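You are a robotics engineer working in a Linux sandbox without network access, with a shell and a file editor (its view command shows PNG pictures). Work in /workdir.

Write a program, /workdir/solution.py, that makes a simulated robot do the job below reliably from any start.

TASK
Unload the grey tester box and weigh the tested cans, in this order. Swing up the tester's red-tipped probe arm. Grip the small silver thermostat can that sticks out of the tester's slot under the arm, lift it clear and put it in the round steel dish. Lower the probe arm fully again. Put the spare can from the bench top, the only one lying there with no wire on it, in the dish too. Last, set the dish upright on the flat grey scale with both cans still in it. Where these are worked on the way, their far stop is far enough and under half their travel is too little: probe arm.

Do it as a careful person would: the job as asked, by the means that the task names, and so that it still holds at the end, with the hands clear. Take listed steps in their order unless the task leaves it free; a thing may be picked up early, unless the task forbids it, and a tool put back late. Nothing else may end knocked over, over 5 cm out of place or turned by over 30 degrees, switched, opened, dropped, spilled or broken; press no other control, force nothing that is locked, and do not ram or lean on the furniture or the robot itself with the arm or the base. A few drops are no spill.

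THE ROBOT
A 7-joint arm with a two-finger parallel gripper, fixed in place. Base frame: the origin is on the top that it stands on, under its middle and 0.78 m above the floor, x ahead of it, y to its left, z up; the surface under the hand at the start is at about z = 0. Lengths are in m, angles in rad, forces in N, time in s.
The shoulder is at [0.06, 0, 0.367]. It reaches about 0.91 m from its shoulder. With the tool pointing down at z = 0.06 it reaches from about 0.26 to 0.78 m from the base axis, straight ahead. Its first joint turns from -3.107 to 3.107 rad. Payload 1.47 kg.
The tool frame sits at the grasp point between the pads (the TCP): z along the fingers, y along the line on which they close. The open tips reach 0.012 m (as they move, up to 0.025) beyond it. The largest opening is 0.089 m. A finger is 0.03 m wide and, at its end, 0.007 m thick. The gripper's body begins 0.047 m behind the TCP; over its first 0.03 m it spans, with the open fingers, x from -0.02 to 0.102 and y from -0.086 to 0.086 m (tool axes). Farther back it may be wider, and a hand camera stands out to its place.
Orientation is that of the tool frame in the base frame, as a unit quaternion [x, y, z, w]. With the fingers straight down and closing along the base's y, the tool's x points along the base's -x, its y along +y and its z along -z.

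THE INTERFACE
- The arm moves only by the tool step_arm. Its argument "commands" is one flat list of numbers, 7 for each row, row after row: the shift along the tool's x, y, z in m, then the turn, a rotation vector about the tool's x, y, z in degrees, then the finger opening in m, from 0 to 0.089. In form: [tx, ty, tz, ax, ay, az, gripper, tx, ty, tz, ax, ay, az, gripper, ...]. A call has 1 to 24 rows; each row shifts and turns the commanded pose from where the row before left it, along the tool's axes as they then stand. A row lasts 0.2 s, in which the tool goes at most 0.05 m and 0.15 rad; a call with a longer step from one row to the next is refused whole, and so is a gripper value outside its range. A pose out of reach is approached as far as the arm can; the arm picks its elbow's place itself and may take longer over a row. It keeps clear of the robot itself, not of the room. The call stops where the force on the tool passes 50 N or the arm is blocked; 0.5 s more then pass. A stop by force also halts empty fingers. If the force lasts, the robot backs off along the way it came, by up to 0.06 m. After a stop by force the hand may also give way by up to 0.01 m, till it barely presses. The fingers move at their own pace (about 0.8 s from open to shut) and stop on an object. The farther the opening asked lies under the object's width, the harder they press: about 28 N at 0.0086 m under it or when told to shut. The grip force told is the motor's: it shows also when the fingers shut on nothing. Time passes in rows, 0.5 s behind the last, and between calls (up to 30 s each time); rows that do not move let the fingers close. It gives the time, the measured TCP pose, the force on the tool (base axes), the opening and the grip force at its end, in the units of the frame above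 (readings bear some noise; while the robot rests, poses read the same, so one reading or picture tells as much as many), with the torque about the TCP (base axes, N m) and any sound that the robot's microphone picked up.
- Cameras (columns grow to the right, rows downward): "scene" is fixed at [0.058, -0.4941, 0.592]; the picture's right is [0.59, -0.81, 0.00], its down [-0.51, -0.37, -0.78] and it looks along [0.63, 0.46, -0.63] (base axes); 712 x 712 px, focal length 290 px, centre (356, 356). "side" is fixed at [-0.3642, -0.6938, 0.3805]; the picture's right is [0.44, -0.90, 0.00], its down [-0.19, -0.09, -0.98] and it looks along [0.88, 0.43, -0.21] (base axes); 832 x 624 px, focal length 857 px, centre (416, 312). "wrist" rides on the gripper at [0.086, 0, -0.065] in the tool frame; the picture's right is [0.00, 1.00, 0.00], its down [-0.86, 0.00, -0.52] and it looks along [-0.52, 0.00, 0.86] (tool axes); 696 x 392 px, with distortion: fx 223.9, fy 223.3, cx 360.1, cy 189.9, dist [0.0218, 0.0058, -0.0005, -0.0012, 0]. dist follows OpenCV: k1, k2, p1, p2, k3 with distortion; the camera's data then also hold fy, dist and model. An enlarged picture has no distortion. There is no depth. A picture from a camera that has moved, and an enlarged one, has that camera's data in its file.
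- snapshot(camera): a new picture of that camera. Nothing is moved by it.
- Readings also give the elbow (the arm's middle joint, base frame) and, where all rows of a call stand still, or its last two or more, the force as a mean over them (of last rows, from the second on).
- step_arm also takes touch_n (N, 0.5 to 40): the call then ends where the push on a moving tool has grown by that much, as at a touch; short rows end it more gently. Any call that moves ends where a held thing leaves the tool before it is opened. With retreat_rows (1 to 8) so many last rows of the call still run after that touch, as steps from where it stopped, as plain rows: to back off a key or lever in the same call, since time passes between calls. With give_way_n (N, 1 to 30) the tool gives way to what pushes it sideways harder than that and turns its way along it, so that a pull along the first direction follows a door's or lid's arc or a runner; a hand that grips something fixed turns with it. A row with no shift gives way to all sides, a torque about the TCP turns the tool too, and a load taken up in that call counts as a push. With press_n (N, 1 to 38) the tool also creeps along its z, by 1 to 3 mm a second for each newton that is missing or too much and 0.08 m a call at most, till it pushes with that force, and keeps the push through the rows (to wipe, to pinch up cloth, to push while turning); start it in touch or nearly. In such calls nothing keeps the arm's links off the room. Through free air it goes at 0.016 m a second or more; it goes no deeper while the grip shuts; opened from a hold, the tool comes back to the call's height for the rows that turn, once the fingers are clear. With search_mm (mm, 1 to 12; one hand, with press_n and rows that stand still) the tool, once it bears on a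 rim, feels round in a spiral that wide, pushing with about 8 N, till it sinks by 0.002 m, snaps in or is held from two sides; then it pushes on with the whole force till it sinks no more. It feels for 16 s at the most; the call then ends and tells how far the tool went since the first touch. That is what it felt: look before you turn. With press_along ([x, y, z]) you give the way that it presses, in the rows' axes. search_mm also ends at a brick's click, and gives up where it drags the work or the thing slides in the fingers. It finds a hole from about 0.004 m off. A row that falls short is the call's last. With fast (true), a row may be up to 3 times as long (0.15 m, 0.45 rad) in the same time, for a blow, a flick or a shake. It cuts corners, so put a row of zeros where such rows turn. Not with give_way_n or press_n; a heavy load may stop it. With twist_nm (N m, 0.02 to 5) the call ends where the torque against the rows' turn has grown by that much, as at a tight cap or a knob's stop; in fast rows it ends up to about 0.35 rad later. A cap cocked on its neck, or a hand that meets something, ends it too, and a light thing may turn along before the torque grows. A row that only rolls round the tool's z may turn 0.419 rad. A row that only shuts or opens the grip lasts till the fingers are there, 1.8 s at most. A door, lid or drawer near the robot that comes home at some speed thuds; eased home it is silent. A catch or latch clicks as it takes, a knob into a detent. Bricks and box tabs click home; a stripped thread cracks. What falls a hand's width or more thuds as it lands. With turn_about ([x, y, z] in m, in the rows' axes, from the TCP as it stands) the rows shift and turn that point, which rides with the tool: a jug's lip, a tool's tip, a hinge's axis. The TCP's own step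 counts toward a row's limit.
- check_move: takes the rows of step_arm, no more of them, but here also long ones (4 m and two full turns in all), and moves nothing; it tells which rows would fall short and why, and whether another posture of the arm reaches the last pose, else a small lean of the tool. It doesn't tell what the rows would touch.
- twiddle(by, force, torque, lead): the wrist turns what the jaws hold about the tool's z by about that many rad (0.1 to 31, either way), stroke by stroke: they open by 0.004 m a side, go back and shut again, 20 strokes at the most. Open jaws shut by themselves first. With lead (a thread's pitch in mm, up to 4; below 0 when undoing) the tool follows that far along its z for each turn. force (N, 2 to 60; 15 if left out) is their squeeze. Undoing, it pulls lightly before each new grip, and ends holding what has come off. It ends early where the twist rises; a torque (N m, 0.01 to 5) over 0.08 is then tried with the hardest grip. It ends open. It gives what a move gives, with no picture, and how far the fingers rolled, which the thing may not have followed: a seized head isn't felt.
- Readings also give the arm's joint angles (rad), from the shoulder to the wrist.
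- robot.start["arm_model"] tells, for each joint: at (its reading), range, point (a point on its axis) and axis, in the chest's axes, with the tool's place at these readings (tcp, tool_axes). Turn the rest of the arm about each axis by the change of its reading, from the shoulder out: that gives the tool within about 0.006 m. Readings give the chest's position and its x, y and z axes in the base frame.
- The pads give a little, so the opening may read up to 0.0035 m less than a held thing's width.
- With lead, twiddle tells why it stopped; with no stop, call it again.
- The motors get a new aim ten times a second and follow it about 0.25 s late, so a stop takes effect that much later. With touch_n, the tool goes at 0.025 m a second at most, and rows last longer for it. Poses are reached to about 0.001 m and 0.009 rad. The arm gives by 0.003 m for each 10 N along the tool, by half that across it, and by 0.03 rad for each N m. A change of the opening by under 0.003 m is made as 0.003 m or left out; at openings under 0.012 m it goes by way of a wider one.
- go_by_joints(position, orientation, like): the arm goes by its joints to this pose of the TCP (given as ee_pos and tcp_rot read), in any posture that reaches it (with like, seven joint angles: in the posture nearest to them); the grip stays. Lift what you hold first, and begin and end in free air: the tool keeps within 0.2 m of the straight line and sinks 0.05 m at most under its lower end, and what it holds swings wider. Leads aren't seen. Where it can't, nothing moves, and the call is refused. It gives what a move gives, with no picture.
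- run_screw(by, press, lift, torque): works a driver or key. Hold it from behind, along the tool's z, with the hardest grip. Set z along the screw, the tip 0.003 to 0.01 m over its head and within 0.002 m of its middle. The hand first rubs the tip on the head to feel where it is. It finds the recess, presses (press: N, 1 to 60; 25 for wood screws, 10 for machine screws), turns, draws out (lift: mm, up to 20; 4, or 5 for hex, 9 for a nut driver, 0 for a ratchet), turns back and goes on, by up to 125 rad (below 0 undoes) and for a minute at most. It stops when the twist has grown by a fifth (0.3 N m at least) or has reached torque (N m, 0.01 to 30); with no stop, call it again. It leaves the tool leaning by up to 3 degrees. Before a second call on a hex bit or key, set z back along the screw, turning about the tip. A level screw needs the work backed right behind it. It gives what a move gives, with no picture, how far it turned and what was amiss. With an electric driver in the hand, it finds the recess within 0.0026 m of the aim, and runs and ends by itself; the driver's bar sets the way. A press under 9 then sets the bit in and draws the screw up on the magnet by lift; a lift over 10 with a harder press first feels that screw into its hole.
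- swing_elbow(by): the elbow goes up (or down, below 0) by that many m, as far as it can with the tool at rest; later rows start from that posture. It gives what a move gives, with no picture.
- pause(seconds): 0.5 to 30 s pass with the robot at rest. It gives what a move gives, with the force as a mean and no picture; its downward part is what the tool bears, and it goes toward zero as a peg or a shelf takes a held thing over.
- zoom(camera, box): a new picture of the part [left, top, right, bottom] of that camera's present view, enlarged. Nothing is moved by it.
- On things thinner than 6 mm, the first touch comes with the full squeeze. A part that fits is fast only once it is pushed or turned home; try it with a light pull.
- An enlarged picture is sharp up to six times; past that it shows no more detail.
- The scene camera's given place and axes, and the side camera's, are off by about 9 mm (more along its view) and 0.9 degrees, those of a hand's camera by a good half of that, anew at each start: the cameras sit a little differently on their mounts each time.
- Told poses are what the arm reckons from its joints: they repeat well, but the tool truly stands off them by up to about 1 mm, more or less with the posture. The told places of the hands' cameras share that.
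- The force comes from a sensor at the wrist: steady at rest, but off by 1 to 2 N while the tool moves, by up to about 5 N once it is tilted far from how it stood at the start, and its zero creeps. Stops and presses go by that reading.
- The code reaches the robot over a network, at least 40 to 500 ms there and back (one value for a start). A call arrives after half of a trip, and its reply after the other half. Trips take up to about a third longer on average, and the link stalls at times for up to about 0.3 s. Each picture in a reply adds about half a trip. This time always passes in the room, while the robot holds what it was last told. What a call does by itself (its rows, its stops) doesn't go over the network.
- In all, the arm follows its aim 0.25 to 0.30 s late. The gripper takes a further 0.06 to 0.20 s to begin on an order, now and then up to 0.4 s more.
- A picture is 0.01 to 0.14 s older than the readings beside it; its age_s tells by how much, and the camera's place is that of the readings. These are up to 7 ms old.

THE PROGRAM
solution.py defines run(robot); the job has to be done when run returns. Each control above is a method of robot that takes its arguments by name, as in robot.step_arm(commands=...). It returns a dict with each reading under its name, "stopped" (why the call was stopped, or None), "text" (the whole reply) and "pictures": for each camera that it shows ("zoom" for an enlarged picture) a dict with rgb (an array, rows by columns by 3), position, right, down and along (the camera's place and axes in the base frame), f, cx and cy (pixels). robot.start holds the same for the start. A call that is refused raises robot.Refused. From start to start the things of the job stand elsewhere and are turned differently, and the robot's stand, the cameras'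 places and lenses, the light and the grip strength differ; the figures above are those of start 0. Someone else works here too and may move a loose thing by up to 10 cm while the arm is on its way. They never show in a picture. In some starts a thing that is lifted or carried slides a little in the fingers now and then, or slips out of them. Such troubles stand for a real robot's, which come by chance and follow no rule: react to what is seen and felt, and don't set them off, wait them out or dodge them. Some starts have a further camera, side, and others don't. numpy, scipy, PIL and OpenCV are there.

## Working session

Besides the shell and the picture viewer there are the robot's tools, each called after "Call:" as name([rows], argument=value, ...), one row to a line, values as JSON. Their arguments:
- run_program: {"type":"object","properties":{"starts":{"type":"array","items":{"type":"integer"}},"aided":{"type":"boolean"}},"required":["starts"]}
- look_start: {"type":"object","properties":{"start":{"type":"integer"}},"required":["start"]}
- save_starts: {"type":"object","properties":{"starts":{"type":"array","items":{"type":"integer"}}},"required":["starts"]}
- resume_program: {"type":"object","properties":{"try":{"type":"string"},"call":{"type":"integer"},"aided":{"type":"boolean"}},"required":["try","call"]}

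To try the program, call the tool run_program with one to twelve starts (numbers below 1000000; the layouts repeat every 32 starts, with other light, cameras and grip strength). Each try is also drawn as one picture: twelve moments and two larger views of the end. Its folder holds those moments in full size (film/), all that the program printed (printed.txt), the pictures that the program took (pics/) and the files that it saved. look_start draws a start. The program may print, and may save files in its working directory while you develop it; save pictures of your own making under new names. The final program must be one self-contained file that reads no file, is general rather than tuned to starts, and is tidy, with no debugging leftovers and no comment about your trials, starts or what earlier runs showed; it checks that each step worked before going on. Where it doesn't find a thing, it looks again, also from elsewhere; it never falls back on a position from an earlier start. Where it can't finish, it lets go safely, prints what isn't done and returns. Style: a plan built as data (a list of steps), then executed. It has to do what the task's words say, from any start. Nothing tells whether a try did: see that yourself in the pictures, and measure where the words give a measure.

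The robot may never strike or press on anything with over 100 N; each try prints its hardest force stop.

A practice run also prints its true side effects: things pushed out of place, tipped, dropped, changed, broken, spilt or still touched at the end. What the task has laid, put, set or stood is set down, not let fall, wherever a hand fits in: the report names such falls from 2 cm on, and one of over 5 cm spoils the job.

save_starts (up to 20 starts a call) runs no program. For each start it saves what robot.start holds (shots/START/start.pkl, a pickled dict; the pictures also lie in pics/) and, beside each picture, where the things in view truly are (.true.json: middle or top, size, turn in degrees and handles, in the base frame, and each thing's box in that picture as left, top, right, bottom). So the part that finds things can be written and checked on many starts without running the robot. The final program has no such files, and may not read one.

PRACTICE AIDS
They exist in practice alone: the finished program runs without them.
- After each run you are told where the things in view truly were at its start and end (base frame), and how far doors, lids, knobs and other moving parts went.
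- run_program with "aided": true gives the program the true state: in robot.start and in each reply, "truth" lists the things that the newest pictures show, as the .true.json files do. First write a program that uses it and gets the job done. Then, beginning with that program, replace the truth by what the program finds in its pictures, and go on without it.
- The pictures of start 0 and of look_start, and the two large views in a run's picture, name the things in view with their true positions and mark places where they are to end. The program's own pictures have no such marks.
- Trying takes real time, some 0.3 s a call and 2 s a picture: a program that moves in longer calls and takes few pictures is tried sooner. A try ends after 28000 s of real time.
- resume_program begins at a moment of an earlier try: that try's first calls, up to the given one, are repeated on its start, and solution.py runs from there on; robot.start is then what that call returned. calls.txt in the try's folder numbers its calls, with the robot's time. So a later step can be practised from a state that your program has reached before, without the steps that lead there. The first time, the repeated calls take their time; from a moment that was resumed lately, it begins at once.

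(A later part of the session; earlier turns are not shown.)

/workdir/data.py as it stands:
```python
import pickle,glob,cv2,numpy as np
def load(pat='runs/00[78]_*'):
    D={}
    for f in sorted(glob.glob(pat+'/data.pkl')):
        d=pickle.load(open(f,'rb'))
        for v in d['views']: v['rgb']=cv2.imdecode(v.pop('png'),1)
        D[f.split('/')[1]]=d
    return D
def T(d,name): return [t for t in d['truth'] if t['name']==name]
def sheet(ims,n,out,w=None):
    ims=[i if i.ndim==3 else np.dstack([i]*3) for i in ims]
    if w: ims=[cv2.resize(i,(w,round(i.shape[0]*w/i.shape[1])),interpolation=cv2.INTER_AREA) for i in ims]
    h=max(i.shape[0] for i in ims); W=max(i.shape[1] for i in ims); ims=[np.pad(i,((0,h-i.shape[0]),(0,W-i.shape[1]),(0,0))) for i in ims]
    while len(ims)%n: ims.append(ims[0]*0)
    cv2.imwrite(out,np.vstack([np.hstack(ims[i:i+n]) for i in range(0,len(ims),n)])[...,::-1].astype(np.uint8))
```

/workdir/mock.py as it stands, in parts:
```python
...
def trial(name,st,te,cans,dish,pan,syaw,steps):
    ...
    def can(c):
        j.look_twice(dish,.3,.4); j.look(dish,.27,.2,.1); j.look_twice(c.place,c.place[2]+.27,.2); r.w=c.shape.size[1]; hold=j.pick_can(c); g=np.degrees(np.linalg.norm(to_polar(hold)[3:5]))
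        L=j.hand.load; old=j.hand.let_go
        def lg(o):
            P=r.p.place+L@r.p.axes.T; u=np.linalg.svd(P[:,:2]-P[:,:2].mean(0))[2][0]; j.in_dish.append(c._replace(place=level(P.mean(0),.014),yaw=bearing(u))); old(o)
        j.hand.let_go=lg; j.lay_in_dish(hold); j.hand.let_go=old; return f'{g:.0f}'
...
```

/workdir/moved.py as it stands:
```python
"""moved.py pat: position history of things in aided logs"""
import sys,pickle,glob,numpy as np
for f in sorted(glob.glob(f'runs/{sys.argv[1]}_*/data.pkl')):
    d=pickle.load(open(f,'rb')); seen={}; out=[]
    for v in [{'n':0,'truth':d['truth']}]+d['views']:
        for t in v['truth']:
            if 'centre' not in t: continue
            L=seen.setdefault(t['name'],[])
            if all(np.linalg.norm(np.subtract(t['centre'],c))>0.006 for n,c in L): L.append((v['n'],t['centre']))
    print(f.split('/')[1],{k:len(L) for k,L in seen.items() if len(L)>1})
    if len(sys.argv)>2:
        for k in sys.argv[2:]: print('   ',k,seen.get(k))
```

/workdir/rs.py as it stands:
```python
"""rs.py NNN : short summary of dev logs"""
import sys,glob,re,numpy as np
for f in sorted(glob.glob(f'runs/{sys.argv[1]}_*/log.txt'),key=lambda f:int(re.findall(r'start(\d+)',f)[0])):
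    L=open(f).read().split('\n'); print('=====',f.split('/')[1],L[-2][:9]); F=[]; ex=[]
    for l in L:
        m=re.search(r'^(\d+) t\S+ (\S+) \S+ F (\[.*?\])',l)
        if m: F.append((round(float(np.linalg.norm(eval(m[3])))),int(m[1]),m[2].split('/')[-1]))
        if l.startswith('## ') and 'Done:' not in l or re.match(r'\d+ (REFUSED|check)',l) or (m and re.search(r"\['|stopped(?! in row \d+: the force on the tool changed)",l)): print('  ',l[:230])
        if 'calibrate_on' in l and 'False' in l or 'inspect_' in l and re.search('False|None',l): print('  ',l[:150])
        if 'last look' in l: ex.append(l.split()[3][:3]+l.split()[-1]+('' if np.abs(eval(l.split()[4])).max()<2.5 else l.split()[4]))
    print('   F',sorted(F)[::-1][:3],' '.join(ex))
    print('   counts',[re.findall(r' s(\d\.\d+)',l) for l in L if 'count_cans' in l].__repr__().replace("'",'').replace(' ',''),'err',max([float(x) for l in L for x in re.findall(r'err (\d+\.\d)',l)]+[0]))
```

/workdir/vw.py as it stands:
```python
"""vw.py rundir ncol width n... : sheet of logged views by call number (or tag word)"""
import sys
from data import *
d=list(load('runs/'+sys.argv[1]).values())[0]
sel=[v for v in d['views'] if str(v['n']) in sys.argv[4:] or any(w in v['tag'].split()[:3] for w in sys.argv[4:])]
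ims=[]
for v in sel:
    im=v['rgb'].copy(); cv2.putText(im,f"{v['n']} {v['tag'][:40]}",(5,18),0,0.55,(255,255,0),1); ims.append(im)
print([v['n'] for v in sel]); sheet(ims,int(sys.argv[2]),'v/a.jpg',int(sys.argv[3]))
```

```bash
cd /workdir && sed -i 's/hold=j.pick_can(c);/hold=j.grip_can(c); j.lift_can(c);/' mock.py
cat mock.py | head -60
```

```text
"""kinematics-only test of the planning: mock.py layouts|random n seed"""
import glob,pickle,json,sys,time
exec(''.join(open(f).read() for f in sorted(glob.glob('src/*.py'))))
def layout(s):
    T={}
    for f in glob.glob(f'shots/{s}/pics/*.true.json')+glob.glob(f'shots/{s}/*.true.json'):
        d=json.load(open(f))
        for t in (d if isinstance(d,list) else d.get('things',d.get('truth'))): T[(t['name'],tuple(t.get('centre',t.get('top',[]))))]=t
    g=lambda n:[t for t in T.values() if t['name']==n]
    pa=g('probe arm')[0]; te=Tester(*pa['pivot'][:2],bearing(-np.array(pa['axis'])))
    cans=sorted(g('thermostat can'),key=lambda t:-t['centre'][2]); pan=g('counting scale pan')[0]
    c=[Found(CANS[0],level(t['centre'],z),np.radians(t['yaw']),1) for t,z in zip(cans,(0.0505,0))]
    return te,c,level(g('steel parts dish')[0]['centre']),np.array(pan['top']),np.radians(pan['yaw'])
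class Mock:
    class Refused(Exception): pass
    def __init__(s,st):
        s.start=dict(st); s.m=ArmModel(st); s.p=from_polar([.55,0,.53,0,-.22,0]); s.q=s.m.angles(s.p); s.o=.089; s.w=0; s.start.update(s.rep()); s.top=0; s.job=None
    def rep(s): return {'ee_pos':s.p.place,'tcp_rot':Rotation.from_matrix(s.p.axes).as_quat(),'opening':max(s.o,s.w),'stopped':None,'joint angles':s.q,'force':[0,0,0],'wrist_torque':[0,0,0]}
    def walk(s,c):
        p,A=s.p
        for r in np.reshape(c,(-1,7)):
            p=p+A@r[:3]; A=A@Rotation.from_rotvec(np.radians(r[3:6])).as_matrix(); yield Pose(p,A),r[6]
    def check_move(s,commands):
        q=s.q
        for p,_ in s.walk(commands):
            q=s.m.angles(p,q)
            if q is None: return {'would fall short':1}
        return {}
    def step_arm(s,commands,**k):
        s.p,s.o=list(s.walk(commands))[-1]; q=s.m.angles(s.p,s.q)
        if q is None: raise Trouble('MOCK unreachable')
        s.q=q; s.note()
        if k.get('touch_n')==3: s.p=shifted(s.p,(0.008*UP)*(s.rep()['ee_pos'] is not None)); r=s.rep(); r['stopped']='touch'; return r
        return s.rep()
    def note(s):
        if s.job and s.job.hand.load is not None: s.top=max(s.top,(s.p.place+s.job.hand.load@s.p.axes.T)[:,2].min())
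    def go_by_joints(s,position,orientation,like):
        s.p=Pose(np.array(position),Rotation.from_quat(orientation).as_matrix()); s.q=np.array(like); s.note(); return s.rep()
refine=lambda v,g,*a:g._replace(score=1)
Job.view=lambda *a:None
def see(j): j.look_from([j.tester.at((a,b,z)) for z in (.33,.41) for a,b in ((-0.16,-0.06),(0.14,-0.08),(-.1,-.17),(.08,-.17))],j.tester.at((0,-.03,.11)),.3)
Job.see_probe=see
def trial(name,st,te,cans,dish,pan,syaw,steps):
    r=Mock(st); j=Job(r); r.job=j; j.tester=te; j.pan=pan; j.dish=Found(DISH,dish,0,1); j.scale=Found(SCALE,level(pan)-0.018*heading(syaw+np.pi/2),syaw,1); out=[]
    def can(c):
        j.look_twice(dish,.3,.4); j.look(dish,.27,.2,.1); j.look_twice(c.place,c.place[2]+.27,.2); r.w=c.shape.size[1]; hold=j.grip_can(c); j.lift_can(c); g=np.degrees(np.linalg.norm(to_polar(hold)[3:5]))
        L=j.hand.load; old=j.hand.let_go
        def lg(o):
            P=r.p.place+L@r.p.axes.T; u=np.linalg.svd(P[:,:2]-P[:,:2].mean(0))[2][0]; j.in_dish.append(c._replace(place=level(P.mean(0),.014),yaw=bearing(u))); old(o)
        j.hand.let_go=lg; j.lay_in_dish(hold); j.hand.let_go=old; return f'{g:.0f}'
    def probe(a): r.w=.018; j.swing_probe(a)
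    def carry(): j.look_twice(pan,.38,.65); j.look_twice(dish,.3,.4); r.w=.006; j.carry_dish(); j.look_twice(pan,.3,.4)
    for n,f in (('up',lambda:probe(PROBE_UP)),('can1',lambda:can(cans[0])),('down',lambda:probe(PROBE_DOWN)),('can2',lambda:can(cans[1])),('dish',carry)):
        if n not in steps: j.probe=PROBE_UP if n=='up' else PROBE_DOWN if n=='down' else j.probe; continue
        t=time.process_time(); r.top=0
        try: x=f(); out.append(f"{n}{'('+x+')' if x else ''}{' z%.0f'%(r.top*1000) if r.top else ''} {time.process_time()-t:.0f}s")
        except Trouble as e:
            import traceback
            out.append(f"{n} FAIL[{[f.name for f in traceback.extract_tb(e.__traceback__)][2:4]}{'' if 'clear' in str(e) else e}]"); j.hand.load=None; r.p=from_polar([.55,0,.53,0,-.22,0]); r.q=r.m.angles(r.p); j.hand.reading=r.rep(); j.hand.aim=r.p
    print(name,f'te{span(te.origin):.2f} d{np.round(dish[:2],2).tolist()} c{np.round(cans[1].place[:2],2).tolist()}{np.degrees(cans[1].yaw)%180:.0f} p{span(pan):.2f} |',' | '.join(out),flush=True)
```

Call:
run_program(starts=[64,97,130,163,196,229,262,295], aided=false)

```text
start 64: the program ran to its end; ended at 323 s after 238 calls; force stops 0; side effects: none; picture: runs/016_start64/film.png
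truly, at the start (base frame, m): probe arm middle [0.651, -0.374, 0.081], turned to -3.0 degrees (shut -3.0, open 100.0); thermostat can middle [0.651, -0.36, 0.06], turned -45.0 degrees; steel parts dish middle [0.492, -0.428, 0.021], turned -127.0 degrees; thermostat can middle [0.248, -0.126, 0.009], turned -10.0 degrees; counting scale pan top [0.593, -0.588, 0.018], turned -45.0 degrees; thermostat middle [0.349, -0.158, 0.009], turned 47.0 degrees; thermostat middle [0.353, -0.108, 0.009], turned 52.0 degrees; sleeve middle [0.448, -0.203, 0.006], turned 59.0 degrees; sleeve middle [0.462, -0.198, 0.008], turned -122.0 degrees; sleeve middle [0.479, -0.201, 0.019], turned -28.0 degrees; sleeve middle [0.45, -0.171, 0.002], turned 17.0 degrees; thermostat middle [0.407, -0.111, 0.009], turned 46.0 degrees; sleeve middle [0.468, -0.179, 0.002], turned -156.0 degrees; sleeve middle [0.488, -0.18, 0.011], turned 68.0 degrees
truly, at the end (base frame, m): probe arm middle [0.651, -0.374, 0.081], turned to -3.0 degrees (shut -3.0, open 100.0); thermostat can middle [0.579, -0.6, 0.041], turned -46.0 degrees; steel parts dish middle [0.592, -0.588, 0.039], turned -128.0 degrees; thermostat can middle [0.618, -0.588, 0.041], turned -11.0 degrees; counting scale pan top [0.593, -0.588, 0.018], turned -45.0 degrees; counting scale middle [0.58, -0.601, 0.009], turned -45.0 degrees; test key middle [0.683, -0.428, 0.055], slid to -0.0 (shut 0.0, open 0.004); tester power switch middle [0.707, -0.466, 0.058], slid to 0.0 (shut 0.0, open 0.018); counting scale tare button middle [0.558, -0.701, 0.019], slid to -0.0 (shut 0.0, open 0.002); marker pen middle [0.774, -0.519, 0.009], turned 45.0 degrees; sleeve middle [0.518, -0.218, 0.005], turned -137.0 degrees; sleeve middle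 [0.514, -0.211, 0.007], turned -8.0 degrees; sleeve middle [0.479, -0.201, 0.019], turned -28.0 degrees; sleeve middle [0.462, -0.198, 0.008], turned -122.0 degrees; sleeve middle [0.448, -0.203, 0.006], turned 59.0 degrees; sleeve middle [0.526, -0.182, 0.005], turned -139.0 degrees
truly, parts that move: probe arm turns from -3 (shut) to 100 (open) degrees: -3 at the start, -3 to 100 on the way, -3 at the end; top left small parts cabinet drawer slides from 0 (shut) to 125 (open) mm: 0 at the start, 0 to 0 on the way, 0 at the end; second left small parts cabinet drawer slides from 0 (shut) to 125 (open) mm: 0 at the start, 0 to 0 on the way, 0 at the end; top second small parts cabinet drawer slides from 0 (shut) to 125 (open) mm: 0 at the start, 0 to 0 on the way, 0 at the end; test key slides from 0 (shut) to 4 (open) mm: -0 at the start, -0 to -0 on the way, -0 at the end; top third small parts cabinet drawer slides from 0 (shut) to 125 (open) mm: 0 at the start, 0 to 0 on the way, 0 at the end; second second small parts cabinet drawer slides from 0 (shut) to 125 (open) mm: 0 at the start, 0 to 0 on the way, 0 at the end; tester power switch slides from 0 (shut) to 18 (open) mm: 0 at the start, 0 to 0 on the way, 0 at the end

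start 97: the program ran to its end; ended at 368 s after 237 calls; force stops 0; side effects: none; picture: runs/016_start97/film.png
truly, at the start (base frame, m): probe arm middle [0.625, 0.245, 0.081], turned to -3.0 degrees (shut -3.0, open 100.0); thermostat can middle [0.615, 0.255, 0.06], turned 0.0 degrees; steel parts dish middle [0.342, 0.025, 0.021], turned 12.0 degrees; thermostat can middle [0.455, -0.079, 0.009], turned -87.0 degrees; counting scale pan top [0.738, 0.053, 0.018], turned 0.0 degrees; top left small parts cabinet drawer middle [0.535, 0.525, 0.248], slid to 0.0 (shut 0.0, open 0.125); second left small parts cabinet drawer middle [0.535, 0.525, 0.175], slid to 0.0 (shut 0.0, open 0.125); green parts bin middle [0.35, 0.494, 0.063], turned 0.0 degrees; top second small parts cabinet drawer middle [0.632, 0.525, 0.248], slid to 0.0 (shut 0.0, open 0.125); third left small parts cabinet drawer middle [0.535, 0.525, 0.102], slid to 0.0 (shut 0.0, open 0.125); sleeve middle [0.377, 0.285, 0.009], turned -29.0 degrees; sleeve middle [0.384, 0.293, 0.006], turned -92.0 degrees; sleeve middle [0.381, 0.247, 0.019], turned 17.0 degrees; sleeve middle [0.372, 0.268, 0.011], turned 113.0 degrees; sleeve middle [0.401, 0.293, 0.005], turned -94.0 degrees; sleeve middle [0.374, 0.273, 0.006], turned -89.0 degrees
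truly, at the end (base frame, m): probe arm middle [0.625, 0.245, 0.081], turned to -3.0 degrees (shut -3.0, open 100.0); thermostat can middle [0.758, 0.053, 0.041], turned -31.0 degrees; steel parts dish middle [0.739, 0.053, 0.039], turned 12.0 degrees; thermostat can middle [0.711, 0.052, 0.041], turned 2.0 degrees; counting scale pan top [0.738, 0.053, 0.018], turned 0.0 degrees; counting scale middle [0.738, 0.035, 0.009], turned 0.0 degrees; tester power switch middle [0.73, 0.22, 0.058], slid to 0.0 (shut 0.0, open 0.018); test key middle [0.685, 0.23, 0.055], slid to -0.0 (shut 0.0, open 0.004); counting scale tare button middle [0.793, -0.051, 0.019], slid to -0.0 (shut 0.0, open 0.002); marker pen middle [0.818, 0.23, 0.009], turned 90.0 degrees; sleeve middle [0.421, 0.262, 0.005], turned -92.0 degrees; insulating tape middle [0.808, 0.36, 0.01], turned 0.0 degrees; sleeve middle [0.413, 0.264, 0.007], turned 37.0 degrees; sleeve middle [0.381, 0.247, 0.019], turned 17.0 degrees; sleeve middle [0.367, 0.237, 0.008], turned -77.0 degrees; sleeve middle [0.361, 0.223, 0.006], turned 104.0 degrees
truly, parts that move: probe arm turns from -3 (shut) to 100 (open) degrees: -3 at the start, -3 to 100 on the way, -3 at the end; top left small parts cabinet drawer slides from 0 (shut) to 125 (open) mm: 0 at the start, 0 to 0 on the way, 0 at the end; second left small parts cabinet drawer slides from 0 (shut) to 125 (open) mm: 0 at the start, 0 to 0 on the way, 0 at the end; top second small parts cabinet drawer slides from 0 (shut) to 125 (open) mm: 0 at the start, 0 to 0 on the way, 0 at the end; third left small parts cabinet drawer slides from 0 (shut) to 125 (open) mm: 0 at the start, 0 to 0 on the way, 0 at the end; test key slides from 0 (shut) to 4 (open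) mm: -0 at the start, -0 to -0 on the way, -0 at the end; tester power switch slides from 0 (shut) to 18 (open) mm: 0 at the start, 0 to 0 on the way, 0 at the end; top third small parts cabinet drawer slides from 0 (shut) to 125 (open) mm: 0 at the start, 0 to 0 on the way, 0 at the end

start 130: the program ran to its end; ended at 334 s after 233 calls; force stops 0; side effects: none; picture: runs/016_start130/film.png
truly, at the start (base frame, m): probe arm middle [0.58, -0.304, 0.081], turned to -3.0 degrees (shut -3.0, open 100.0); thermostat can middle [0.58, -0.29, 0.06], turned -45.0 degrees; steel parts dish middle [0.336, -0.426, 0.021], turned -45.0 degrees; thermostat can middle [0.178, -0.165, 0.009], turned -18.0 degrees; counting scale pan top [0.511, -0.506, 0.018], turned -45.0 degrees; green parts bin middle [0.561, 0.067, 0.063], turned -45.0 degrees; top left small parts cabinet drawer middle [0.714, -0.042, 0.248], slid to 0.0 (shut 0.0, open 0.125); red parts bin middle [0.413, 0.215, 0.063], turned -45.0 degrees; thermostat middle [0.372, 0.02, 0.009], turned 37.0 degrees; second left small parts cabinet drawer middle [0.714, -0.042, 0.175], slid to 0.0 (shut 0.0, open 0.125); thermostat middle [0.323, 0.02, 0.009], turned 54.0 degrees; thermostat middle [0.336, -0.04, 0.009], turned 46.0 degrees; sleeve middle [0.433, -0.1, 0.009], turned -74.0 degrees; sleeve middle [0.443, -0.1, 0.006], turned -137.0 degrees; third left small parts cabinet drawer middle [0.714, -0.042, 0.102], slid to 0.0 (shut 0.0, open 0.125); sleeve middle [0.417, -0.109, 0.011], turned 68.0 degrees
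truly, at the end (base frame, m): probe arm middle [0.58, -0.304, 0.081], turned to -3.0 degrees (shut -3.0, open 100.0); thermostat can middle [0.526, -0.495, 0.041], turned -46.0 degrees; steel parts dish middle [0.512, -0.508, 0.039], turned -46.0 degrees; thermostat can middle [0.492, -0.528, 0.041], turned -18.0 degrees; counting scale pan top [0.511, -0.506, 0.018], turned -45.0 degrees; counting scale middle [0.498, -0.519, 0.009], turned -45.0 degrees; test key middle [0.612, -0.357, 0.055], slid to -0.0 (shut 0.0, open 0.004); tester power switch middle [0.637, -0.396, 0.058], slid to 0.0 (shut 0.0, open 0.018); counting scale tare button middle [0.476, -0.619, 0.019], slid to -0.0 (shut 0.0, open 0.002); marker pen middle [0.692, -0.437, 0.009], turned 45.0 degrees; sleeve middle [0.448, -0.147, 0.005], turned -137.0 degrees; sleeve middle [0.444, -0.14, 0.007], turned -8.0 degrees; sleeve middle [0.409, -0.13, 0.019], turned -28.0 degrees; insulating tape middle [0.777, -0.338, 0.01], turned -45.0 degrees; sleeve middle [0.391, -0.127, 0.008], turned -122.0 degrees; sleeve middle [0.378, -0.133, 0.006], turned 59.0 degrees
truly, parts that move: probe arm turns from -3 (shut) to 100 (open) degrees: -3 at the start, -3 to 100 on the way, -3 at the end; top left small parts cabinet drawer slides from 0 (shut) to 125 (open) mm: 0 at the start, 0 to 0 on the way, 0 at the end; second left small parts cabinet drawer slides from 0 (shut) to 125 (open) mm: 0 at the start, 0 to 0 on the way, 0 at the end; third left small parts cabinet drawer slides from 0 (shut) to 125 (open) mm: 0 at the start, 0 to 0 on the way, 0 at the end; top second small parts cabinet drawer slides from 0 (shut) to 125 (open) mm: 0 at the start, 0 to 0 on the way, 0 at the end; second second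 small parts cabinet drawer slides from 0 (shut) to 125 (open) mm: 0 at the start, 0 to 0 on the way, 0 at the end; top third small parts cabinet drawer slides from 0 (shut) to 125 (open) mm: 0 at the start, 0 to 0 on the way, 0 at the end; second third small parts cabinet drawer slides from 0 (shut) to 125 (open) mm: 0 at the start, 0 to 0 on the way, 0 at the end

start 163: the program ran to its end; ended at 409 s after 233 calls; force stops 0; side effects: none; picture: runs/016_start163/film.png
truly, at the start (base frame, m): probe arm middle [0.525, 0.245, 0.081], turned to -3.0 degrees (shut -3.0, open 100.0); thermostat can middle [0.515, 0.255, 0.06], turned 0.0 degrees; steel parts dish middle [0.355, 0.026, 0.021], turned -110.0 degrees; thermostat can middle [0.201, 0.092, 0.009], turned 161.0 degrees; counting scale pan top [0.711, 0.053, 0.018], turned 0.0 degrees; sleeve middle [0.281, 0.247, 0.019], turned 17.0 degrees; sleeve middle [0.321, 0.262, 0.005], turned -92.0 degrees; sleeve middle [0.313, 0.264, 0.007], turned 37.0 degrees; sleeve middle [0.267, 0.237, 0.008], turned -77.0 degrees; sleeve middle [0.261, 0.223, 0.006], turned 104.0 degrees; test key middle [0.585, 0.23, 0.055], slid to -0.0 (shut 0.0, open 0.004); sleeve middle [0.272, 0.268, 0.011], turned 113.0 degrees; sleeve middle [0.274, 0.273, 0.006], turned -89.0 degrees; sleeve middle [0.277, 0.285, 0.009], turned -29.0 degrees; sleeve middle [0.257, 0.254, 0.002], turned -111.0 degrees; sleeve middle [0.301, 0.293, 0.005], turned -94.0 degrees
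truly, at the end (base frame, m): probe arm middle [0.525, 0.245, 0.081], turned to -3.0 degrees (shut -3.0, open 100.0); thermostat can middle [0.733, 0.067, 0.041], turned -5.0 degrees; steel parts dish middle [0.711, 0.049, 0.039], turned -114.0 degrees; thermostat can middle [0.685, 0.031, 0.041], turned 156.0 degrees; counting scale pan top [0.711, 0.053, 0.018], turned 0.0 degrees; tester power switch middle [0.63, 0.22, 0.058], slid to 0.0 (shut 0.0, open 0.018); counting scale middle [0.711, 0.035, 0.009], turned 0.0 degrees; test key middle [0.585, 0.23, 0.055], slid to -0.0 (shut 0.0, open 0.004); counting scale tare button middle [0.766, -0.051, 0.019], slid to -0.0 (shut 0.0, open 0.002); marker pen middle [0.791, 0.23, 0.009], turned 90.0 degrees; insulating tape middle [0.781, 0.36, 0.01], turned 0.0 degrees; thermostat can middle [0.629, 0.482, 0.167], turned -25.0 degrees; rubber stamp middle [1.01, 0.26, 0.159], turned 0.0 degrees; sleeve middle [0.321, 0.262, 0.005], turned -92.0 degrees; sleeve middle [0.313, 0.264, 0.007], turned 37.0 degrees; sleeve middle [0.281, 0.247, 0.019], turned 17.0 degrees
truly, parts that move: probe arm turns from -3 (shut) to 100 (open) degrees: -3 at the start, -3 to 100 on the way, -3 at the end; test key slides from 0 (shut) to 4 (open) mm: -0 at the start, -0 to -0 on the way, -0 at the end; tester power switch slides from 0 (shut) to 18 (open) mm: 0 at the start, 0 to 0 on the way, 0 at the end; top second small parts cabinet drawer slides from 0 (shut) to 125 (open) mm: 0 at the start, 0 to 0 on the way, 0 at the end; top third small parts cabinet drawer slides from 0 (shut) to 125 (open) mm: 0 at the start, 0 to 0 on the way, 0 at the end; top left small parts cabinet drawer slides from 0 (shut) to 125 (open) mm: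 0 at the start, 0 to 0 on the way, 0 at the end; second left small parts cabinet drawer slides from 0 (shut) to 125 (open) mm: 0 at the start, 0 to 0 on the way, 0 at the end; counting scale tare button slides from 0 (shut) to 2 (open) mm: -0 at the start, -0 to -0 on the way, -0 at the end

start 196: the program ran to its end; ended at 331 s after 235 calls; force stops 0; side effects: none; picture: runs/016_start196/film.png
truly, at the start (base frame, m): probe arm middle [0.775, 0.245, 0.081], turned to -3.0 degrees (shut -3.0, open 100.0); thermostat can middle [0.765, 0.255, 0.06], turned 0.0 degrees; steel parts dish middle [0.599, -0.014, 0.021], turned 156.0 degrees; thermostat can middle [0.371, -0.026, 0.009], turned -25.0 degrees; counting scale pan top [0.847, 0.053, 0.018], turned 0.0 degrees
truly, at the end (base frame, m): probe arm middle [0.775, 0.245, 0.081], turned to -3.0 degrees (shut -3.0, open 100.0); thermostat can middle [0.865, 0.052, 0.041], turned -5.0 degrees; steel parts dish middle [0.846, 0.052, 0.039], turned 152.0 degrees; thermostat can middle [0.818, 0.054, 0.041], turned 1.0 degrees; counting scale pan top [0.847, 0.053, 0.018], turned 0.0 degrees; counting scale middle [0.847, 0.035, 0.009], turned 0.0 degrees; test key middle [0.835, 0.23, 0.055], slid to -0.0 (shut 0.0, open 0.004); tester power switch middle [0.88, 0.22, 0.058], slid to 0.0 (shut 0.0, open 0.018); counting scale tare button middle [0.902, -0.051, 0.019], slid to -0.0 (shut 0.0, open 0.002); marker pen middle [0.927, 0.23, 0.009], turned 90.0 degrees; sleeve middle [0.571, 0.262, 0.005], turned -92.0 degrees; sleeve middle [0.563, 0.264, 0.007], turned 37.0 degrees; sleeve middle [0.531, 0.247, 0.019], turned 17.0 degrees; sleeve middle [0.517, 0.237,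 0.008], turned -77.0 degrees; sleeve middle [0.511, 0.223, 0.006], turned 104.0 degrees; sleeve middle [0.522, 0.268, 0.011], turned 113.0 degrees
truly, parts that move: probe arm turns from -3 (shut) to 100 (open) degrees: -3 at the start, -3 to 100 on the way, -3 at the end; test key slides from 0 (shut) to 4 (open) mm: -0 at the start, -0 to -0 on the way, -0 at the end; top left small parts cabinet drawer slides from 0 (shut) to 125 (open) mm: 0 at the start, 0 to 0 on the way, 0 at the end; tester power switch slides from 0 (shut) to 18 (open) mm: 0 at the start, 0 to 0 on the way, 0 at the end; top second small parts cabinet drawer slides from 0 (shut) to 125 (open) mm: 0 at the start, 0 to 0 on the way, 0 at the end; second left small parts cabinet drawer slides from 0 (shut) to 125 (open) mm: 0 at the start, 0 to 0 on the way, 0 at the end; counting scale tare button slides from 0 (shut) to 2 (open) mm: -0 at the start, -0 to -0 on the way, -0 at the end; second second small parts cabinet drawer slides from 0 (shut) to 125 (open) mm: 0 at the start, 0 to 0 on the way, 0 at the end

start 229: the program ran to its end; ended at 339 s after 254 calls; force stops 0; side effects: none; picture: runs/016_start229/film.png
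truly, at the start (base frame, m): probe arm middle [0.525, 0.195, 0.081], turned to -3.0 degrees (shut -3.0, open 100.0); thermostat can middle [0.506, 0.232, 0.059], turned -162.0 degrees; steel parts dish middle [0.363, -0.014, 0.021], turned 117.0 degrees; thermostat can middle [0.336, 0.114, 0.009], turned 91.0 degrees; counting scale pan top [0.67, -0.051, 0.018], turned 0.0 degrees; test key middle [0.585, 0.18, 0.055], slid to -0.0 (shut 0.0, open 0.004); top left small parts cabinet drawer middle [0.435, 0.475, 0.248], slid to 0.0 (shut 0.0, open 0.125); sleeve middle [0.281, 0.197, 0.019], turned 17.0 degrees; tester power switch middle [0.63, 0.17, 0.058], slid to 0.0 (shut 0.0, open 0.018); sleeve middle [0.321, 0.212, 0.005], turned -92.0 degrees; sleeve middle [0.313, 0.214, 0.007], turned 37.0 degrees; top second small parts cabinet drawer middle [0.532, 0.475, 0.248], slid to 0.0 (shut 0.0, open 0.125); sleeve middle [0.267, 0.187, 0.008], turned -77.0 degrees; sleeve middle [0.272, 0.218, 0.011], turned 113.0 degrees; sleeve middle [0.301, 0.243, 0.005], turned -94.0 degrees; second left small parts cabinet drawer middle [0.435, 0.475, 0.175], slid to 0.0 (shut 0.0, open 0.125)
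truly, at the end (base frame, m): probe arm middle [0.525, 0.195, 0.081], turned to -3.0 degrees (shut -3.0, open 100.0); thermostat can middle [0.671, -0.032, 0.041], turned -163.0 degrees; steel parts dish middle [0.671, -0.049, 0.039], turned 116.0 degrees; thermostat can middle [0.671, -0.067, 0.041], turned 90.0 degrees; counting scale pan top [0.67, -0.051, 0.018], turned 0.0 degrees; counting scale middle [0.67, -0.069, 0.009], turned 0.0 degrees; tester power switch middle [0.63, 0.17, 0.058], slid to 0.0 (shut 0.0, open 0.018); test key middle [0.585, 0.18, 0.055], slid to -0.0 (shut 0.0, open 0.004); counting scale tare button middle [0.725, -0.155, 0.019], slid to -0.0 (shut 0.0, open 0.002); marker pen middle [0.75, 0.126, 0.009], turned 90.0 degrees; insulating tape middle [0.74, 0.256, 0.01], turned 0.0 degrees; sleeve middle [0.321, 0.212, 0.005], turned -92.0 degrees; sleeve middle [0.313, 0.214, 0.007], turned 37.0 degrees; sleeve middle [0.281, 0.197, 0.019], turned 17.0 degrees; sleeve middle [0.267, 0.187, 0.008], turned -77.0 degrees; sleeve middle [0.261, 0.173, 0.006], turned 104.0 degrees
truly, parts that move: probe arm turns from -3 (shut) to 100 (open) degrees: -3 at the start, -3 to 100 on the way, -3 at the end; test key slides from 0 (shut) to 4 (open) mm: -0 at the start, -0 to -0 on the way, -0 at the end; top left small parts cabinet drawer slides from 0 (shut) to 125 (open) mm: 0 at the start, 0 to 0 on the way, 0 at the end; tester power switch slides from 0 (shut) to 18 (open) mm: 0 at the start, 0 to 0 on the way, 0 at the end; top second small parts cabinet drawer slides from 0 (shut) to 125 (open) mm: 0 at the start, 0 to 0 on the way, 0 at the end; second left small parts cabinet drawer slides from 0 (shut) to 125 (open) mm: 0 at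 the start, 0 to 0 on the way, 0 at the end; top third small parts cabinet drawer slides from 0 (shut) to 125 (open) mm: 0 at the start, 0 to 0 on the way, 0 at the end; second second small parts cabinet drawer slides from 0 (shut) to 125 (open) mm: 0 at the start, 0 to 0 on the way, 0 at the end
put the tester's can in the dish: the fingers missed the can

start 262: the program ran to its end; ended at 434 s after 282 calls; force stops 0; side effects: none; picture: runs/016_start262/film.png
truly, at the start (base frame, m): probe arm middle [0.625, 0.195, 0.081], turned to -3.0 degrees (shut -3.0, open 100.0); thermostat can middle [0.615, 0.205, 0.06], turned 0.0 degrees; steel parts dish middle [0.495, -0.051, 0.021], turned -12.0 degrees; thermostat can middle [0.24, 0.046, 0.009], turned -61.0 degrees; counting scale pan top [0.729, 0.003, 0.018], turned 0.0 degrees; thermostat middle [0.259, 0.135, 0.009], turned 92.0 degrees; thermostat middle [0.226, 0.173, 0.009], turned 97.0 degrees; lead wire middle [0.025, 0.129, 0.002]; lead wire middle [-0.007, 0.159, 0.002]; lead wire middle [0.033, 0.195, 0.002]; thermostat middle [0.266, 0.209, 0.009], turned 91.0 degrees; thermostat middle [0.214, 0.243, 0.009], turned 99.0 degrees; sleeve middle [0.361, 0.173, 0.006], turned 104.0 degrees; sleeve middle [0.339, 0.197, 0.002], turned 62.0 degrees; thermostat middle [0.249, 0.277, 0.009], turned 82.0 degrees; lead wire middle [-0.019, 0.232, 0.002]
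truly, at the end (base frame, m): probe arm middle [0.625, 0.195, 0.081], turned to -3.0 degrees (shut -3.0, open 100.0); thermostat can middle [0.725, 0.02, 0.041], turned -4.0 degrees; steel parts dish middle [0.729, 0.001, 0.039], turned -13.0 degrees; thermostat can middle [0.725, -0.03, 0.041], turned -4.0 degrees; counting scale pan top [0.729, 0.003, 0.018], turned 0.0 degrees; counting scale middle [0.729, -0.015, 0.009], turned 0.0 degrees; test key middle [0.685, 0.18, 0.055], slid to -0.0 (shut 0.0, open 0.004); tester power switch middle [0.73, 0.17, 0.058], slid to 0.0 (shut 0.0, open 0.018); counting scale tare button middle [0.784, -0.101, 0.019], slid to -0.0 (shut 0.0, open 0.002); marker pen middle [0.809, 0.18, 0.009], turned 90.0 degrees; sleeve middle [0.421, 0.212, 0.005], turned -92.0 degrees; sleeve middle [0.413, 0.214, 0.007], turned 37.0 degrees; insulating tape middle [0.799, 0.31, 0.01], turned 0.0 degrees; sleeve middle [0.381, 0.197, 0.019], turned 17.0 degrees; sleeve middle [0.367, 0.187, 0.008], turned -77.0 degrees; sleeve middle [0.361, 0.173, 0.006], turned 104.0 degrees
truly, parts that move: probe arm turns from -3 (shut) to 100 (open) degrees: -3 at the start, -3 to 100 on the way, -3 at the end; test key slides from 0 (shut) to 4 (open) mm: -0 at the start, -0 to -0 on the way, -0 at the end; tester power switch slides from 0 (shut) to 18 (open) mm: 0 at the start, 0 to 0 on the way, 0 at the end; top second small parts cabinet drawer slides from 0 (shut) to 125 (open) mm: 0 at the start, 0 to 0 on the way, 0 at the end; top left small parts cabinet drawer slides from 0 (shut) to 125 (open) mm: 0 at the start, 0 to 0 on the way, 0 at the end; top third small parts cabinet drawer slides from 0 (shut) to 125 (open) mm: 0 at the start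, 0 to 0 on the way, 0 at the end; second second small parts cabinet drawer slides from 0 (shut) to 125 (open) mm: 0 at the start, 0 to 0 on the way, 0 at the end; second left small parts cabinet drawer slides from 0 (shut) to 125 (open) mm: 0 at the start, 0 to 0 on the way, 0 at the end
put the tester's can in the dish: it slipped out of the fingers

start 295: the program ran to its end; ended at 344 s after 234 calls; force stops 0; side effects: none; picture: runs/016_start295/film.png
truly, at the start (base frame, m): probe arm middle [0.575, 0.195, 0.081], turned to -3.0 degrees (shut -3.0, open 100.0); thermostat can middle [0.565, 0.205, 0.06], turned 0.0 degrees; steel parts dish middle [0.557, -0.002, 0.021], turned 101.0 degrees; thermostat can middle [0.31, -0.063, 0.009], turned -141.0 degrees; counting scale pan top [0.763, 0.003, 0.018], turned 0.0 degrees; top left small parts cabinet drawer middle [0.485, 0.475, 0.248], slid to 0.0 (shut 0.0, open 0.125); second left small parts cabinet drawer middle [0.485, 0.475, 0.175], slid to 0.0 (shut 0.0, open 0.125); sleeve middle [0.327, 0.235, 0.009], turned -29.0 degrees; sleeve middle [0.331, 0.197, 0.019], turned 17.0 degrees; sleeve middle [0.322, 0.218, 0.011], turned 113.0 degrees; sleeve middle [0.334, 0.243, 0.006], turned -92.0 degrees; green parts bin middle [0.3, 0.444, 0.063], turned 0.0 degrees; sleeve middle [0.351, 0.243, 0.005], turned -94.0 degrees; sleeve middle [0.324, 0.223, 0.006], turned -89.0 degrees; thermostat middle [0.199, 0.277, 0.009], turned 82.0 degrees; sleeve middle [0.317, 0.187, 0.008], turned -77.0 degrees
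truly, at the end (base frame, m): probe arm middle [0.575, 0.195, 0.081], turned to -3.0 degrees (shut -3.0, open 100.0); thermostat can middle [0.782, 0.004, 0.041], turned -1.0 degrees; steel parts dish middle [0.763, 0.002, 0.039], turned 99.0 degrees; thermostat can middle [0.743, -0.016, 0.041], turned -144.0 degrees; counting scale pan top [0.763, 0.003, 0.018], turned 0.0 degrees; tester power switch middle [0.68, 0.17, 0.058], slid to 0.0 (shut 0.0, open 0.018); counting scale middle [0.763, -0.015, 0.009], turned 0.0 degrees; test key middle [0.635, 0.18, 0.055], slid to -0.0 (shut 0.0, open 0.004); counting scale tare button middle [0.818, -0.101, 0.019], slid to -0.0 (shut 0.0, open 0.002); marker pen middle [0.843, 0.18, 0.009], turned 90.0 degrees; insulating tape middle [0.833, 0.31, 0.01], turned 0.0 degrees; thermostat can middle [0.679, 0.432, 0.167], turned -25.0 degrees; rubber stamp middle [1.06, 0.21, 0.159], turned 0.0 degrees; sleeve middle [0.371, 0.212, 0.005], turned -92.0 degrees; sleeve middle [0.363, 0.214, 0.007], turned 37.0 degrees; sleeve middle [0.331, 0.197, 0.019], turned 17.0 degrees
truly, parts that move: probe arm turns from -3 (shut) to 100 (open) degrees: -3 at the start, -3 to 100 on the way, -3 at the end; top left small parts cabinet drawer slides from 0 (shut) to 125 (open) mm: 0 at the start, 0 to 0 on the way, 0 at the end; second left small parts cabinet drawer slides from 0 (shut) to 125 (open) mm: 0 at the start, 0 to 0 on the way, 0 at the end; top second small parts cabinet drawer slides from 0 (shut) to 125 (open) mm: 0 at the start, 0 to 0 on the way, 0 at the end; test key slides from 0 (shut) to 4 (open) mm: -0 at the start, -0 to -0 on the way, -0 at the end; tester power switch slides from 0 (shut) to 18 (open)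 mm: 0 at the start, 0 to 0 on the way, 0 at the end; top third small parts cabinet drawer slides from 0 (shut) to 125 (open) mm: 0 at the start, 0 to 0 on the way, 0 at the end; second second small parts cabinet drawer slides from 0 (shut) to 125 (open) mm: 0 at the start, 0 to 0 on the way, 0 at the end
```

```bash
cd /workdir; python3 rs.py 016; echo; grep -n -B12 -A14 "fingers missed" runs/016_start229/log.txt | cut -c1-220; echo; grep -n -B10 -A22 "slipped out" runs/016_start262/log.txt | cut -c1-240
```

```text
===== 016_start64 cpu 93.02
   F [(17, 98, 'unload_tester'), (4, 135, 'swing_probe'), (4, 134, 'swing_probe')] gri0.93 gri1.05
   counts [[],[0.79],[0.76],[0.77,0.75],[0.77,0.74],[0.88,0.59]] err 0
===== 016_start97 cpu 79.44
   F [(22, 54, 'swing_probe'), (5, 133, 'swing_probe'), (4, 132, 'swing_probe')] gri0.9 gri1.1
   counts [[],[0.82],[0.83],[0.80,0.73],[0.83,0.70],[0.78,0.74]] err 0
===== 016_start130 cpu 88.53
   31 REFUSED go_by_joints ['swing','cross_to','approach','approach','look_from'] it found no way there; nothing moved
   F [(15, 54, 'swing_probe'), (6, 130, 'swing_probe'), (5, 129, 'swing_probe')] gri0.92 gri1.03
   counts [[],[0.79],[0.81],[0.82,0.81],[0.83,0.81],[0.78,0.60]] err 0
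===== 016_start163 cpu 76.51
   91 REFUSED go_by_joints ['swing','cross_to','approach','approach','lay_in_dish'] it found no way there; nothing moved
   91 REFUSED go_by_joints ['swing','cross_to','approach','approach','lay_in_dish'] it found no way there; nothing moved
   F [(19, 53, 'swing_probe'), (6, 127, 'swing_probe'), (5, 126, 'swing_probe')] gri0.93 gri0.86
   counts [[],[0.90],[0.86],[0.84,0.80],[0.87,0.81],[0.77,0.77]] err 0
===== 016_start196 cpu 81.22
   F [(15, 131, 'swing_probe'), (13, 94, 'unload_tester'), (8, 216, 'weigh_dish')] gri0.99 gri1.06
   counts [[],[0.94],[0.95],[0.95,0.74],[0.94,0.72],[0.92,0.90]] err 0
===== 016_start229 cpu 84.58
   ## put the tester's can in the dish: the fingers missed the can
   F [(19, 53, 'swing_probe'), (6, 151, 'swing_probe'), (4, 235, 'weigh_dish')] gri0.71[-0.4,-3.9,0.0] gri0.67 gri1.13
   counts [[],[],[0.77],[0.78],[0.86,0.79],[0.82,0.80],[1.06,0.80]] err 0
===== 016_start262 cpu 136.0
   91 t132.9 lift_can/put_can/unload_tester [606.6,204.9,110.5] F [-0.3,-0.5,-0.3] T [0.08,-0.05,0.04] g 0.0 stopped in row 22: the held thing left the tool; the commanded pose is 
   ## put the tester's can in the dish: it slipped out of the fingers
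   F [(20, 90, 'unload_tester'), (16, 54, 'swing_probe'), (6, 176, 'swing_probe')] gri0.97 gri0.9 gri0.82
   counts [[],[],[0.81],[0.83],[0.85,0.83],[0.83,0.75],[0.92,0.71]] err 0
===== 016_start295 cpu 70.91
   F [(18, 55, 'swing_probe'), (5, 131, 'swing_probe'), (5, 130, 'swing_probe')] gri0.9 gri1.08
   counts [[],[0.96],[0.98],[0.99,0.79],[0.97,0.73],[0.85,0.72]] err 0

18-## Done: swing up the probe arm
19-  > 69 count_cans []
20-  > 69 inspect_dish (True,'[363.1,-14.1,0.0] 0 h0.042 s0.86','')
21-  > 77 inspect_cans (['[525.0,207.8,50.5] 90 h0.009 s0.74','[506.0,231.2,50.5] 18 h0.018 s0.72'],'')
22-  > approach grip_can 30 lean/roll [14.0,-5.0,-109.0] q [0.3,0.3,0.0,2.2,0.5,0.6,1.5]
23-  > last look grip_can [-0.4,-3.9,0.0] 0.71
24-83 t112.6 move/grip_can/put_can [524.5,190.1,107.7] F [0.1,-0.4,0.0] T [0.06,0.01,0.01] g 0.0321  
25-84 t115.2 feel/grip_can/put_can [525.0,197.6,80.4] F [0.1,-0.3,0.0] T [0.05,0.0,0.01] g 0.0321  
26-85 t116.5 grip/take/grip_can [525.2,197.7,80.4] F [1.5,0.0,0.9] T [-0.13,0.52,0.11] g 0.0279  
27-86 t117.4 take/grip_can/put_can [525.3,197.7,80.4] F [-0.3,-0.5,1.5] T [-0.03,0.21,-0.15] g 0.0279  
28-87 t118.6 grip/grip_can/put_can [525.2,197.7,80.4] F [0.1,-0.4,0.0] T [0.06,0.0,0.01] g 0.0321  
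29-88 t120.1 move/grip_can/put_can [524.3,179.2,147.5] F [-0.1,-0.3,-0.1] T [0.05,-0.02,0.0] g 0.0321  
30:## put the tester's can in the dish: the fingers missed the can
31-89 t121.5 stand_clear [524.6,158.5,225.6] F [-0.1,-0.2,-0.1] T [0.05,-0.02,0.01] g 0.0321  
32-  > 98 count_cans []
33-  > 98 inspect_dish (True,'[363.1,-14.0,0.0] 0 h0.042 s0.86','')
34-  > 106 inspect_cans (['[505.9,231.3,50.5] 18 h0.018 s0.75','[525.1,200.5,50.5] 90 h0.009 s0.72'],'')
35-  > approach grip_can 54 lean/roll [-2.0,-15.0,-7.0] q [0.4,0.2,0.0,2.5,-0.3,0.2,0.4]
36-  > last look grip_can [-0.1,-0.4,0.0] 0.67
37-112 t148.3 move/grip_can/put_can [485.2,224.1,107.2] F [-0.5,-0.3,0.2] T [0.07,-0.06,0.0] g 0.0231  
38-113 t150.9 feel/grip_can/put_can [492.1,226.6,80.0] F [-0.6,-0.1,0.3] T [0.05,-0.08,0.0] g 0.0231  
39-114 t152.2 grip/take/grip_can [492.0,227.0,80.0] F [-0.4,0.9,0.2] T [0.08,0.0,0.02] g 0.0093  
40-115 t153.0 take/grip_can/put_can [492.0,227.0,80.0] F [-0.4,1.2,0.1] T [0.07,0.01,0.02] g 0.0093  
41-116 t154.9 lift_can/put_can/unload_tester [491.5,227.1,115.1] F [0.1,0.0,0.1] T [0.03,0.03,-0.01] g 0.0093  
42-117 t155.9 move/lift_can/put_can [484.3,224.2,144.2] F [-0.2,-0.2,0.2] T [0.04,-0.01,0.0] g 0.0093  
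43-  > approach lay_in_dish 0 lean/roll [5.0,-14.0,18.0] q [2.0,-0.2,-2.0,3.0,0.3,-0.2,-0.7]
44-  > 122 dish_shift [0.1,-1.1,0.0]

19-  > 72 inspect_dish (True,'[494.3,-50.1,0.0] 0 h0.042 s0.90','')
20-  > 80 inspect_cans (['[614.6,205.4,50.5] 0 h0.018 s0.91'],'')
21-  > approach grip_can 22 lean/roll [-5.0,-14.0,-19.0] q [0.4,0.4,-0.0,2.1,-0.2,0.4,0.6]
22-  > last look grip_can [0.3,-0.5,0.0] 0.97
23-86 t117.6 move/grip_can/put_can [597.5,204.1,107.7] F [0.3,-0.1,-0.2] T [0.02,0.03,0.02] g 0.0226  
24-87 t120.5 feel/grip_can/put_can [604.4,205.0,81.3] F [0.0,-0.1,0.6] T [0.01,0.04,0.02] g 0.0226 stopped in row 10: the force on the tool changed by as much as was ask 
25-88 t121.8 grip/take/grip_can [604.5,205.4,81.4] F [0.5,1.0,0.3] T [0.06,0.03,-0.04] g 0.0094  
26-89 t122.6 take/grip_can/put_can [604.5,205.4,81.4] F [0.5,1.5,0.3] T [0.05,0.02,-0.05] g 0.0094  
27-90 t128.1 lift_can/put_can/unload_tester [603.1,205.4,85.3] F [7.3,4.9,-18.5] T [0.15,-0.01,-0.07] g 0.0094  
28-91 t132.9 lift_can/put_can/unload_tester [606.6,204.9,110.5] F [-0.3,-0.5,-0.3] T [0.08,-0.05,0.04] g 0.0 stopped in row 22: the held thing left the tool; the commanded pose is 
29:## put the tester's can in the dish: it slipped out of the fingers
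30-92 t134.2 grip/stand_clear [606.3,204.9,110.2] F [0.0,0.0,0.0] T [0.0,-0.01,0.02] g 0.03  
31-93 t135.8 stand_clear [585.0,204.6,187.6] F [0.3,-0.6,0.1] T [0.09,0.06,0.04] g 0.03  
32-  > 122 count_cans []
33-  > 122 inspect_dish (True,'[494.5,-50.3,0.0] 0 h0.042 s0.89','')
34-  > 130 inspect_cans (['[618.1,205.4,50.5] -3 h0.018 s0.75'],'')
35-  > approach grip_can 123 lean/roll [-6.0,-14.0,-22.0] q [0.4,0.4,-0.0,2.1,-0.3,0.4,0.7]
36-  > last look grip_can [-0.4,-1.1,0.0] 0.9
37-136 t233.5 move/grip_can/put_can [591.9,205.8,106.9] F [0.0,-0.2,0.0] T [0.02,0.0,0.03] g 0.0222  
38-137 t236.2 feel/grip_can/put_can [599.3,205.1,81.0] F [0.0,0.0,-0.2] T [0.01,0.0,0.03] g 0.0222  
39-138 t237.4 grip/take/grip_can [599.2,206.1,81.0] F [0.3,1.4,0.0] T [0.1,0.03,0.14] g 0.0094  
40-139 t238.2 take/grip_can/put_can [599.2,206.1,81.0] F [-0.1,1.0,0.1] T [0.07,0.0,0.13] g 0.0094  
41-140 t243.7 lift_can/put_can/unload_tester [600.0,206.2,95.6] F [-0.3,-0.5,0.1] T [0.08,-0.03,0.05] g 0.009  
42-141 t249.2 lift_can/put_can/unload_tester [600.8,206.5,111.1] F [-0.3,-0.1,0.0] T [0.02,-0.04,0.04] g 0.0094  
43-142 t252.0 lift_can/put_can/unload_tester [601.1,206.2,117.9] F [0.2,-0.3,-0.3] T [0.03,0.02,0.04] g 0.0094  
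44-143 t253.1 move/lift_can/put_can [593.2,206.5,146.1] F [0.3,-0.1,0.1] T [0.03,0.06,0.03] g 0.0094  
45-  > approach lay_in_dish 0 lean/roll [0.0,-15.0,1.0] q [-0.1,0.3,0.0,2.6,0.0,-0.1,-0.0]
46-  > 147 dish_shift [0.8,-0.3,0.0]
47-148 t258.1 move/lay_in_dish/put_can [476.5,-31.7,84.4] F [-0.1,-0.1,0.2] T [0.02,0.01,0.03] g 0.0094  
48-149 t261.9 feel/lay_in_dish/put_can [475.9,-31.5,42.0] F [-0.1,-0.2,0.0] T [0.02,-0.01,0.04] g 0.0094 stopped in row 16: the force on the tool changed by as much as was ask 
49-150 t262.9 feel/lay_in_dish/put_can [476.6,-31.5,42.4] F [0.1,0.3,-0.2] T [-0.04,0.01,0.01] g 0.0094 stopped in row 2: the force on the tool changed by as much as was aske 
50-151 t264.0 grip/let_go/lay_in_dish [476.5,-31.5,42.3] F [-0.4,-0.1,0.9] T [0.03,0.02,0.03] g 0.0199  
51-152 t265.4 move/lay_in_dish/put_can [476.4,-31.7,111.8] F [0.0,-0.4,0.2] T [0.06,0.02,0.04] g 0.0199  
```

```bash
cd /workdir && sed -n 84,94p runs/016_start262/calls.txt | cut -c1-200; grep -h lift_can runs/016_start64/log.txt runs/016_start196/log.txt | head -12 | cut -c1-150; python3 vw.py 016_start262 2 700 85 130 135 126
```

```text
84 116.0 s step_arm
85 116.1 s zoom
86 117.6 s step_arm
87 120.5 s step_arm
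88 121.8 s step_arm
89 122.6 s step_arm
90 128.1 s step_arm
91 132.9 s step_arm
92 134.2 s step_arm
93 135.8 s step_arm
94 137.3 s step_arm
98 t134.0 lift_can/put_can/unload_tester [640.7,-351.5,84.7] F [6.7,-3.0,-15.6] T [0.07,-0.02,-0.13] g 0.0092  
99 t139.4 lift_can/put_can/unload_tester [642.0,-352.8,109.8] F [0.1,0.2,-0.1] T [-0.01,0.03,-0.05] g 0.0092  
100 t142.2 lift_can/put_can/unload_tester [641.7,-353.3,115.6] F [-0.1,0.1,-0.4] T [-0.01,-0.01,-0.03] g 0.0092  
101 t143.3 move/lift_can/put_can [630.9,-342.3,141.6] F [0.3,-0.1,0.0] T [0.04,0.04,-0.04] g 0.0092  
171 t237.1 lift_can/put_can/add_spare [249.0,-125.6,61.9] F [-0.3,-0.3,-0.2] T [0.05,-0.05,-0.01] g 0.0088  
172 t238.1 move/lift_can/put_can [249.1,-126.4,91.6] F [0.0,-0.1,-0.2] T [0.01,-0.01,-0.01] g 0.0088  
94 t134.2 lift_can/put_can/unload_tester [750.0,254.8,85.4] F [5.2,1.5,-12.3] T [0.03,0.05,0.11] g 0.0092  
95 t139.6 lift_can/put_can/unload_tester [752.3,255.4,109.5] F [0.3,0.0,-0.1] T [-0.01,0.05,-0.01] g 0.0088  
96 t142.5 lift_can/put_can/unload_tester [752.6,254.5,115.8] F [0.2,-0.1,-0.4] T [0.0,0.02,-0.01] g 0.0088  
97 t143.5 move/lift_can/put_can [737.0,254.9,141.3] F [0.5,-0.1,-0.3] T [0.02,0.08,0.0] g 0.0088  
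166 t238.7 lift_can/put_can/add_spare [369.8,-25.4,62.4] F [-0.3,-0.2,-0.3] T [0.02,-0.04,-0.01] g 0.0088  
167 t239.9 move/lift_can/put_can [369.7,-25.2,91.6] F [-0.3,-0.2,-0.1] T [0.02,-0.04,-0.01] g 0.0088  
[85, 126, 130, 135]
```

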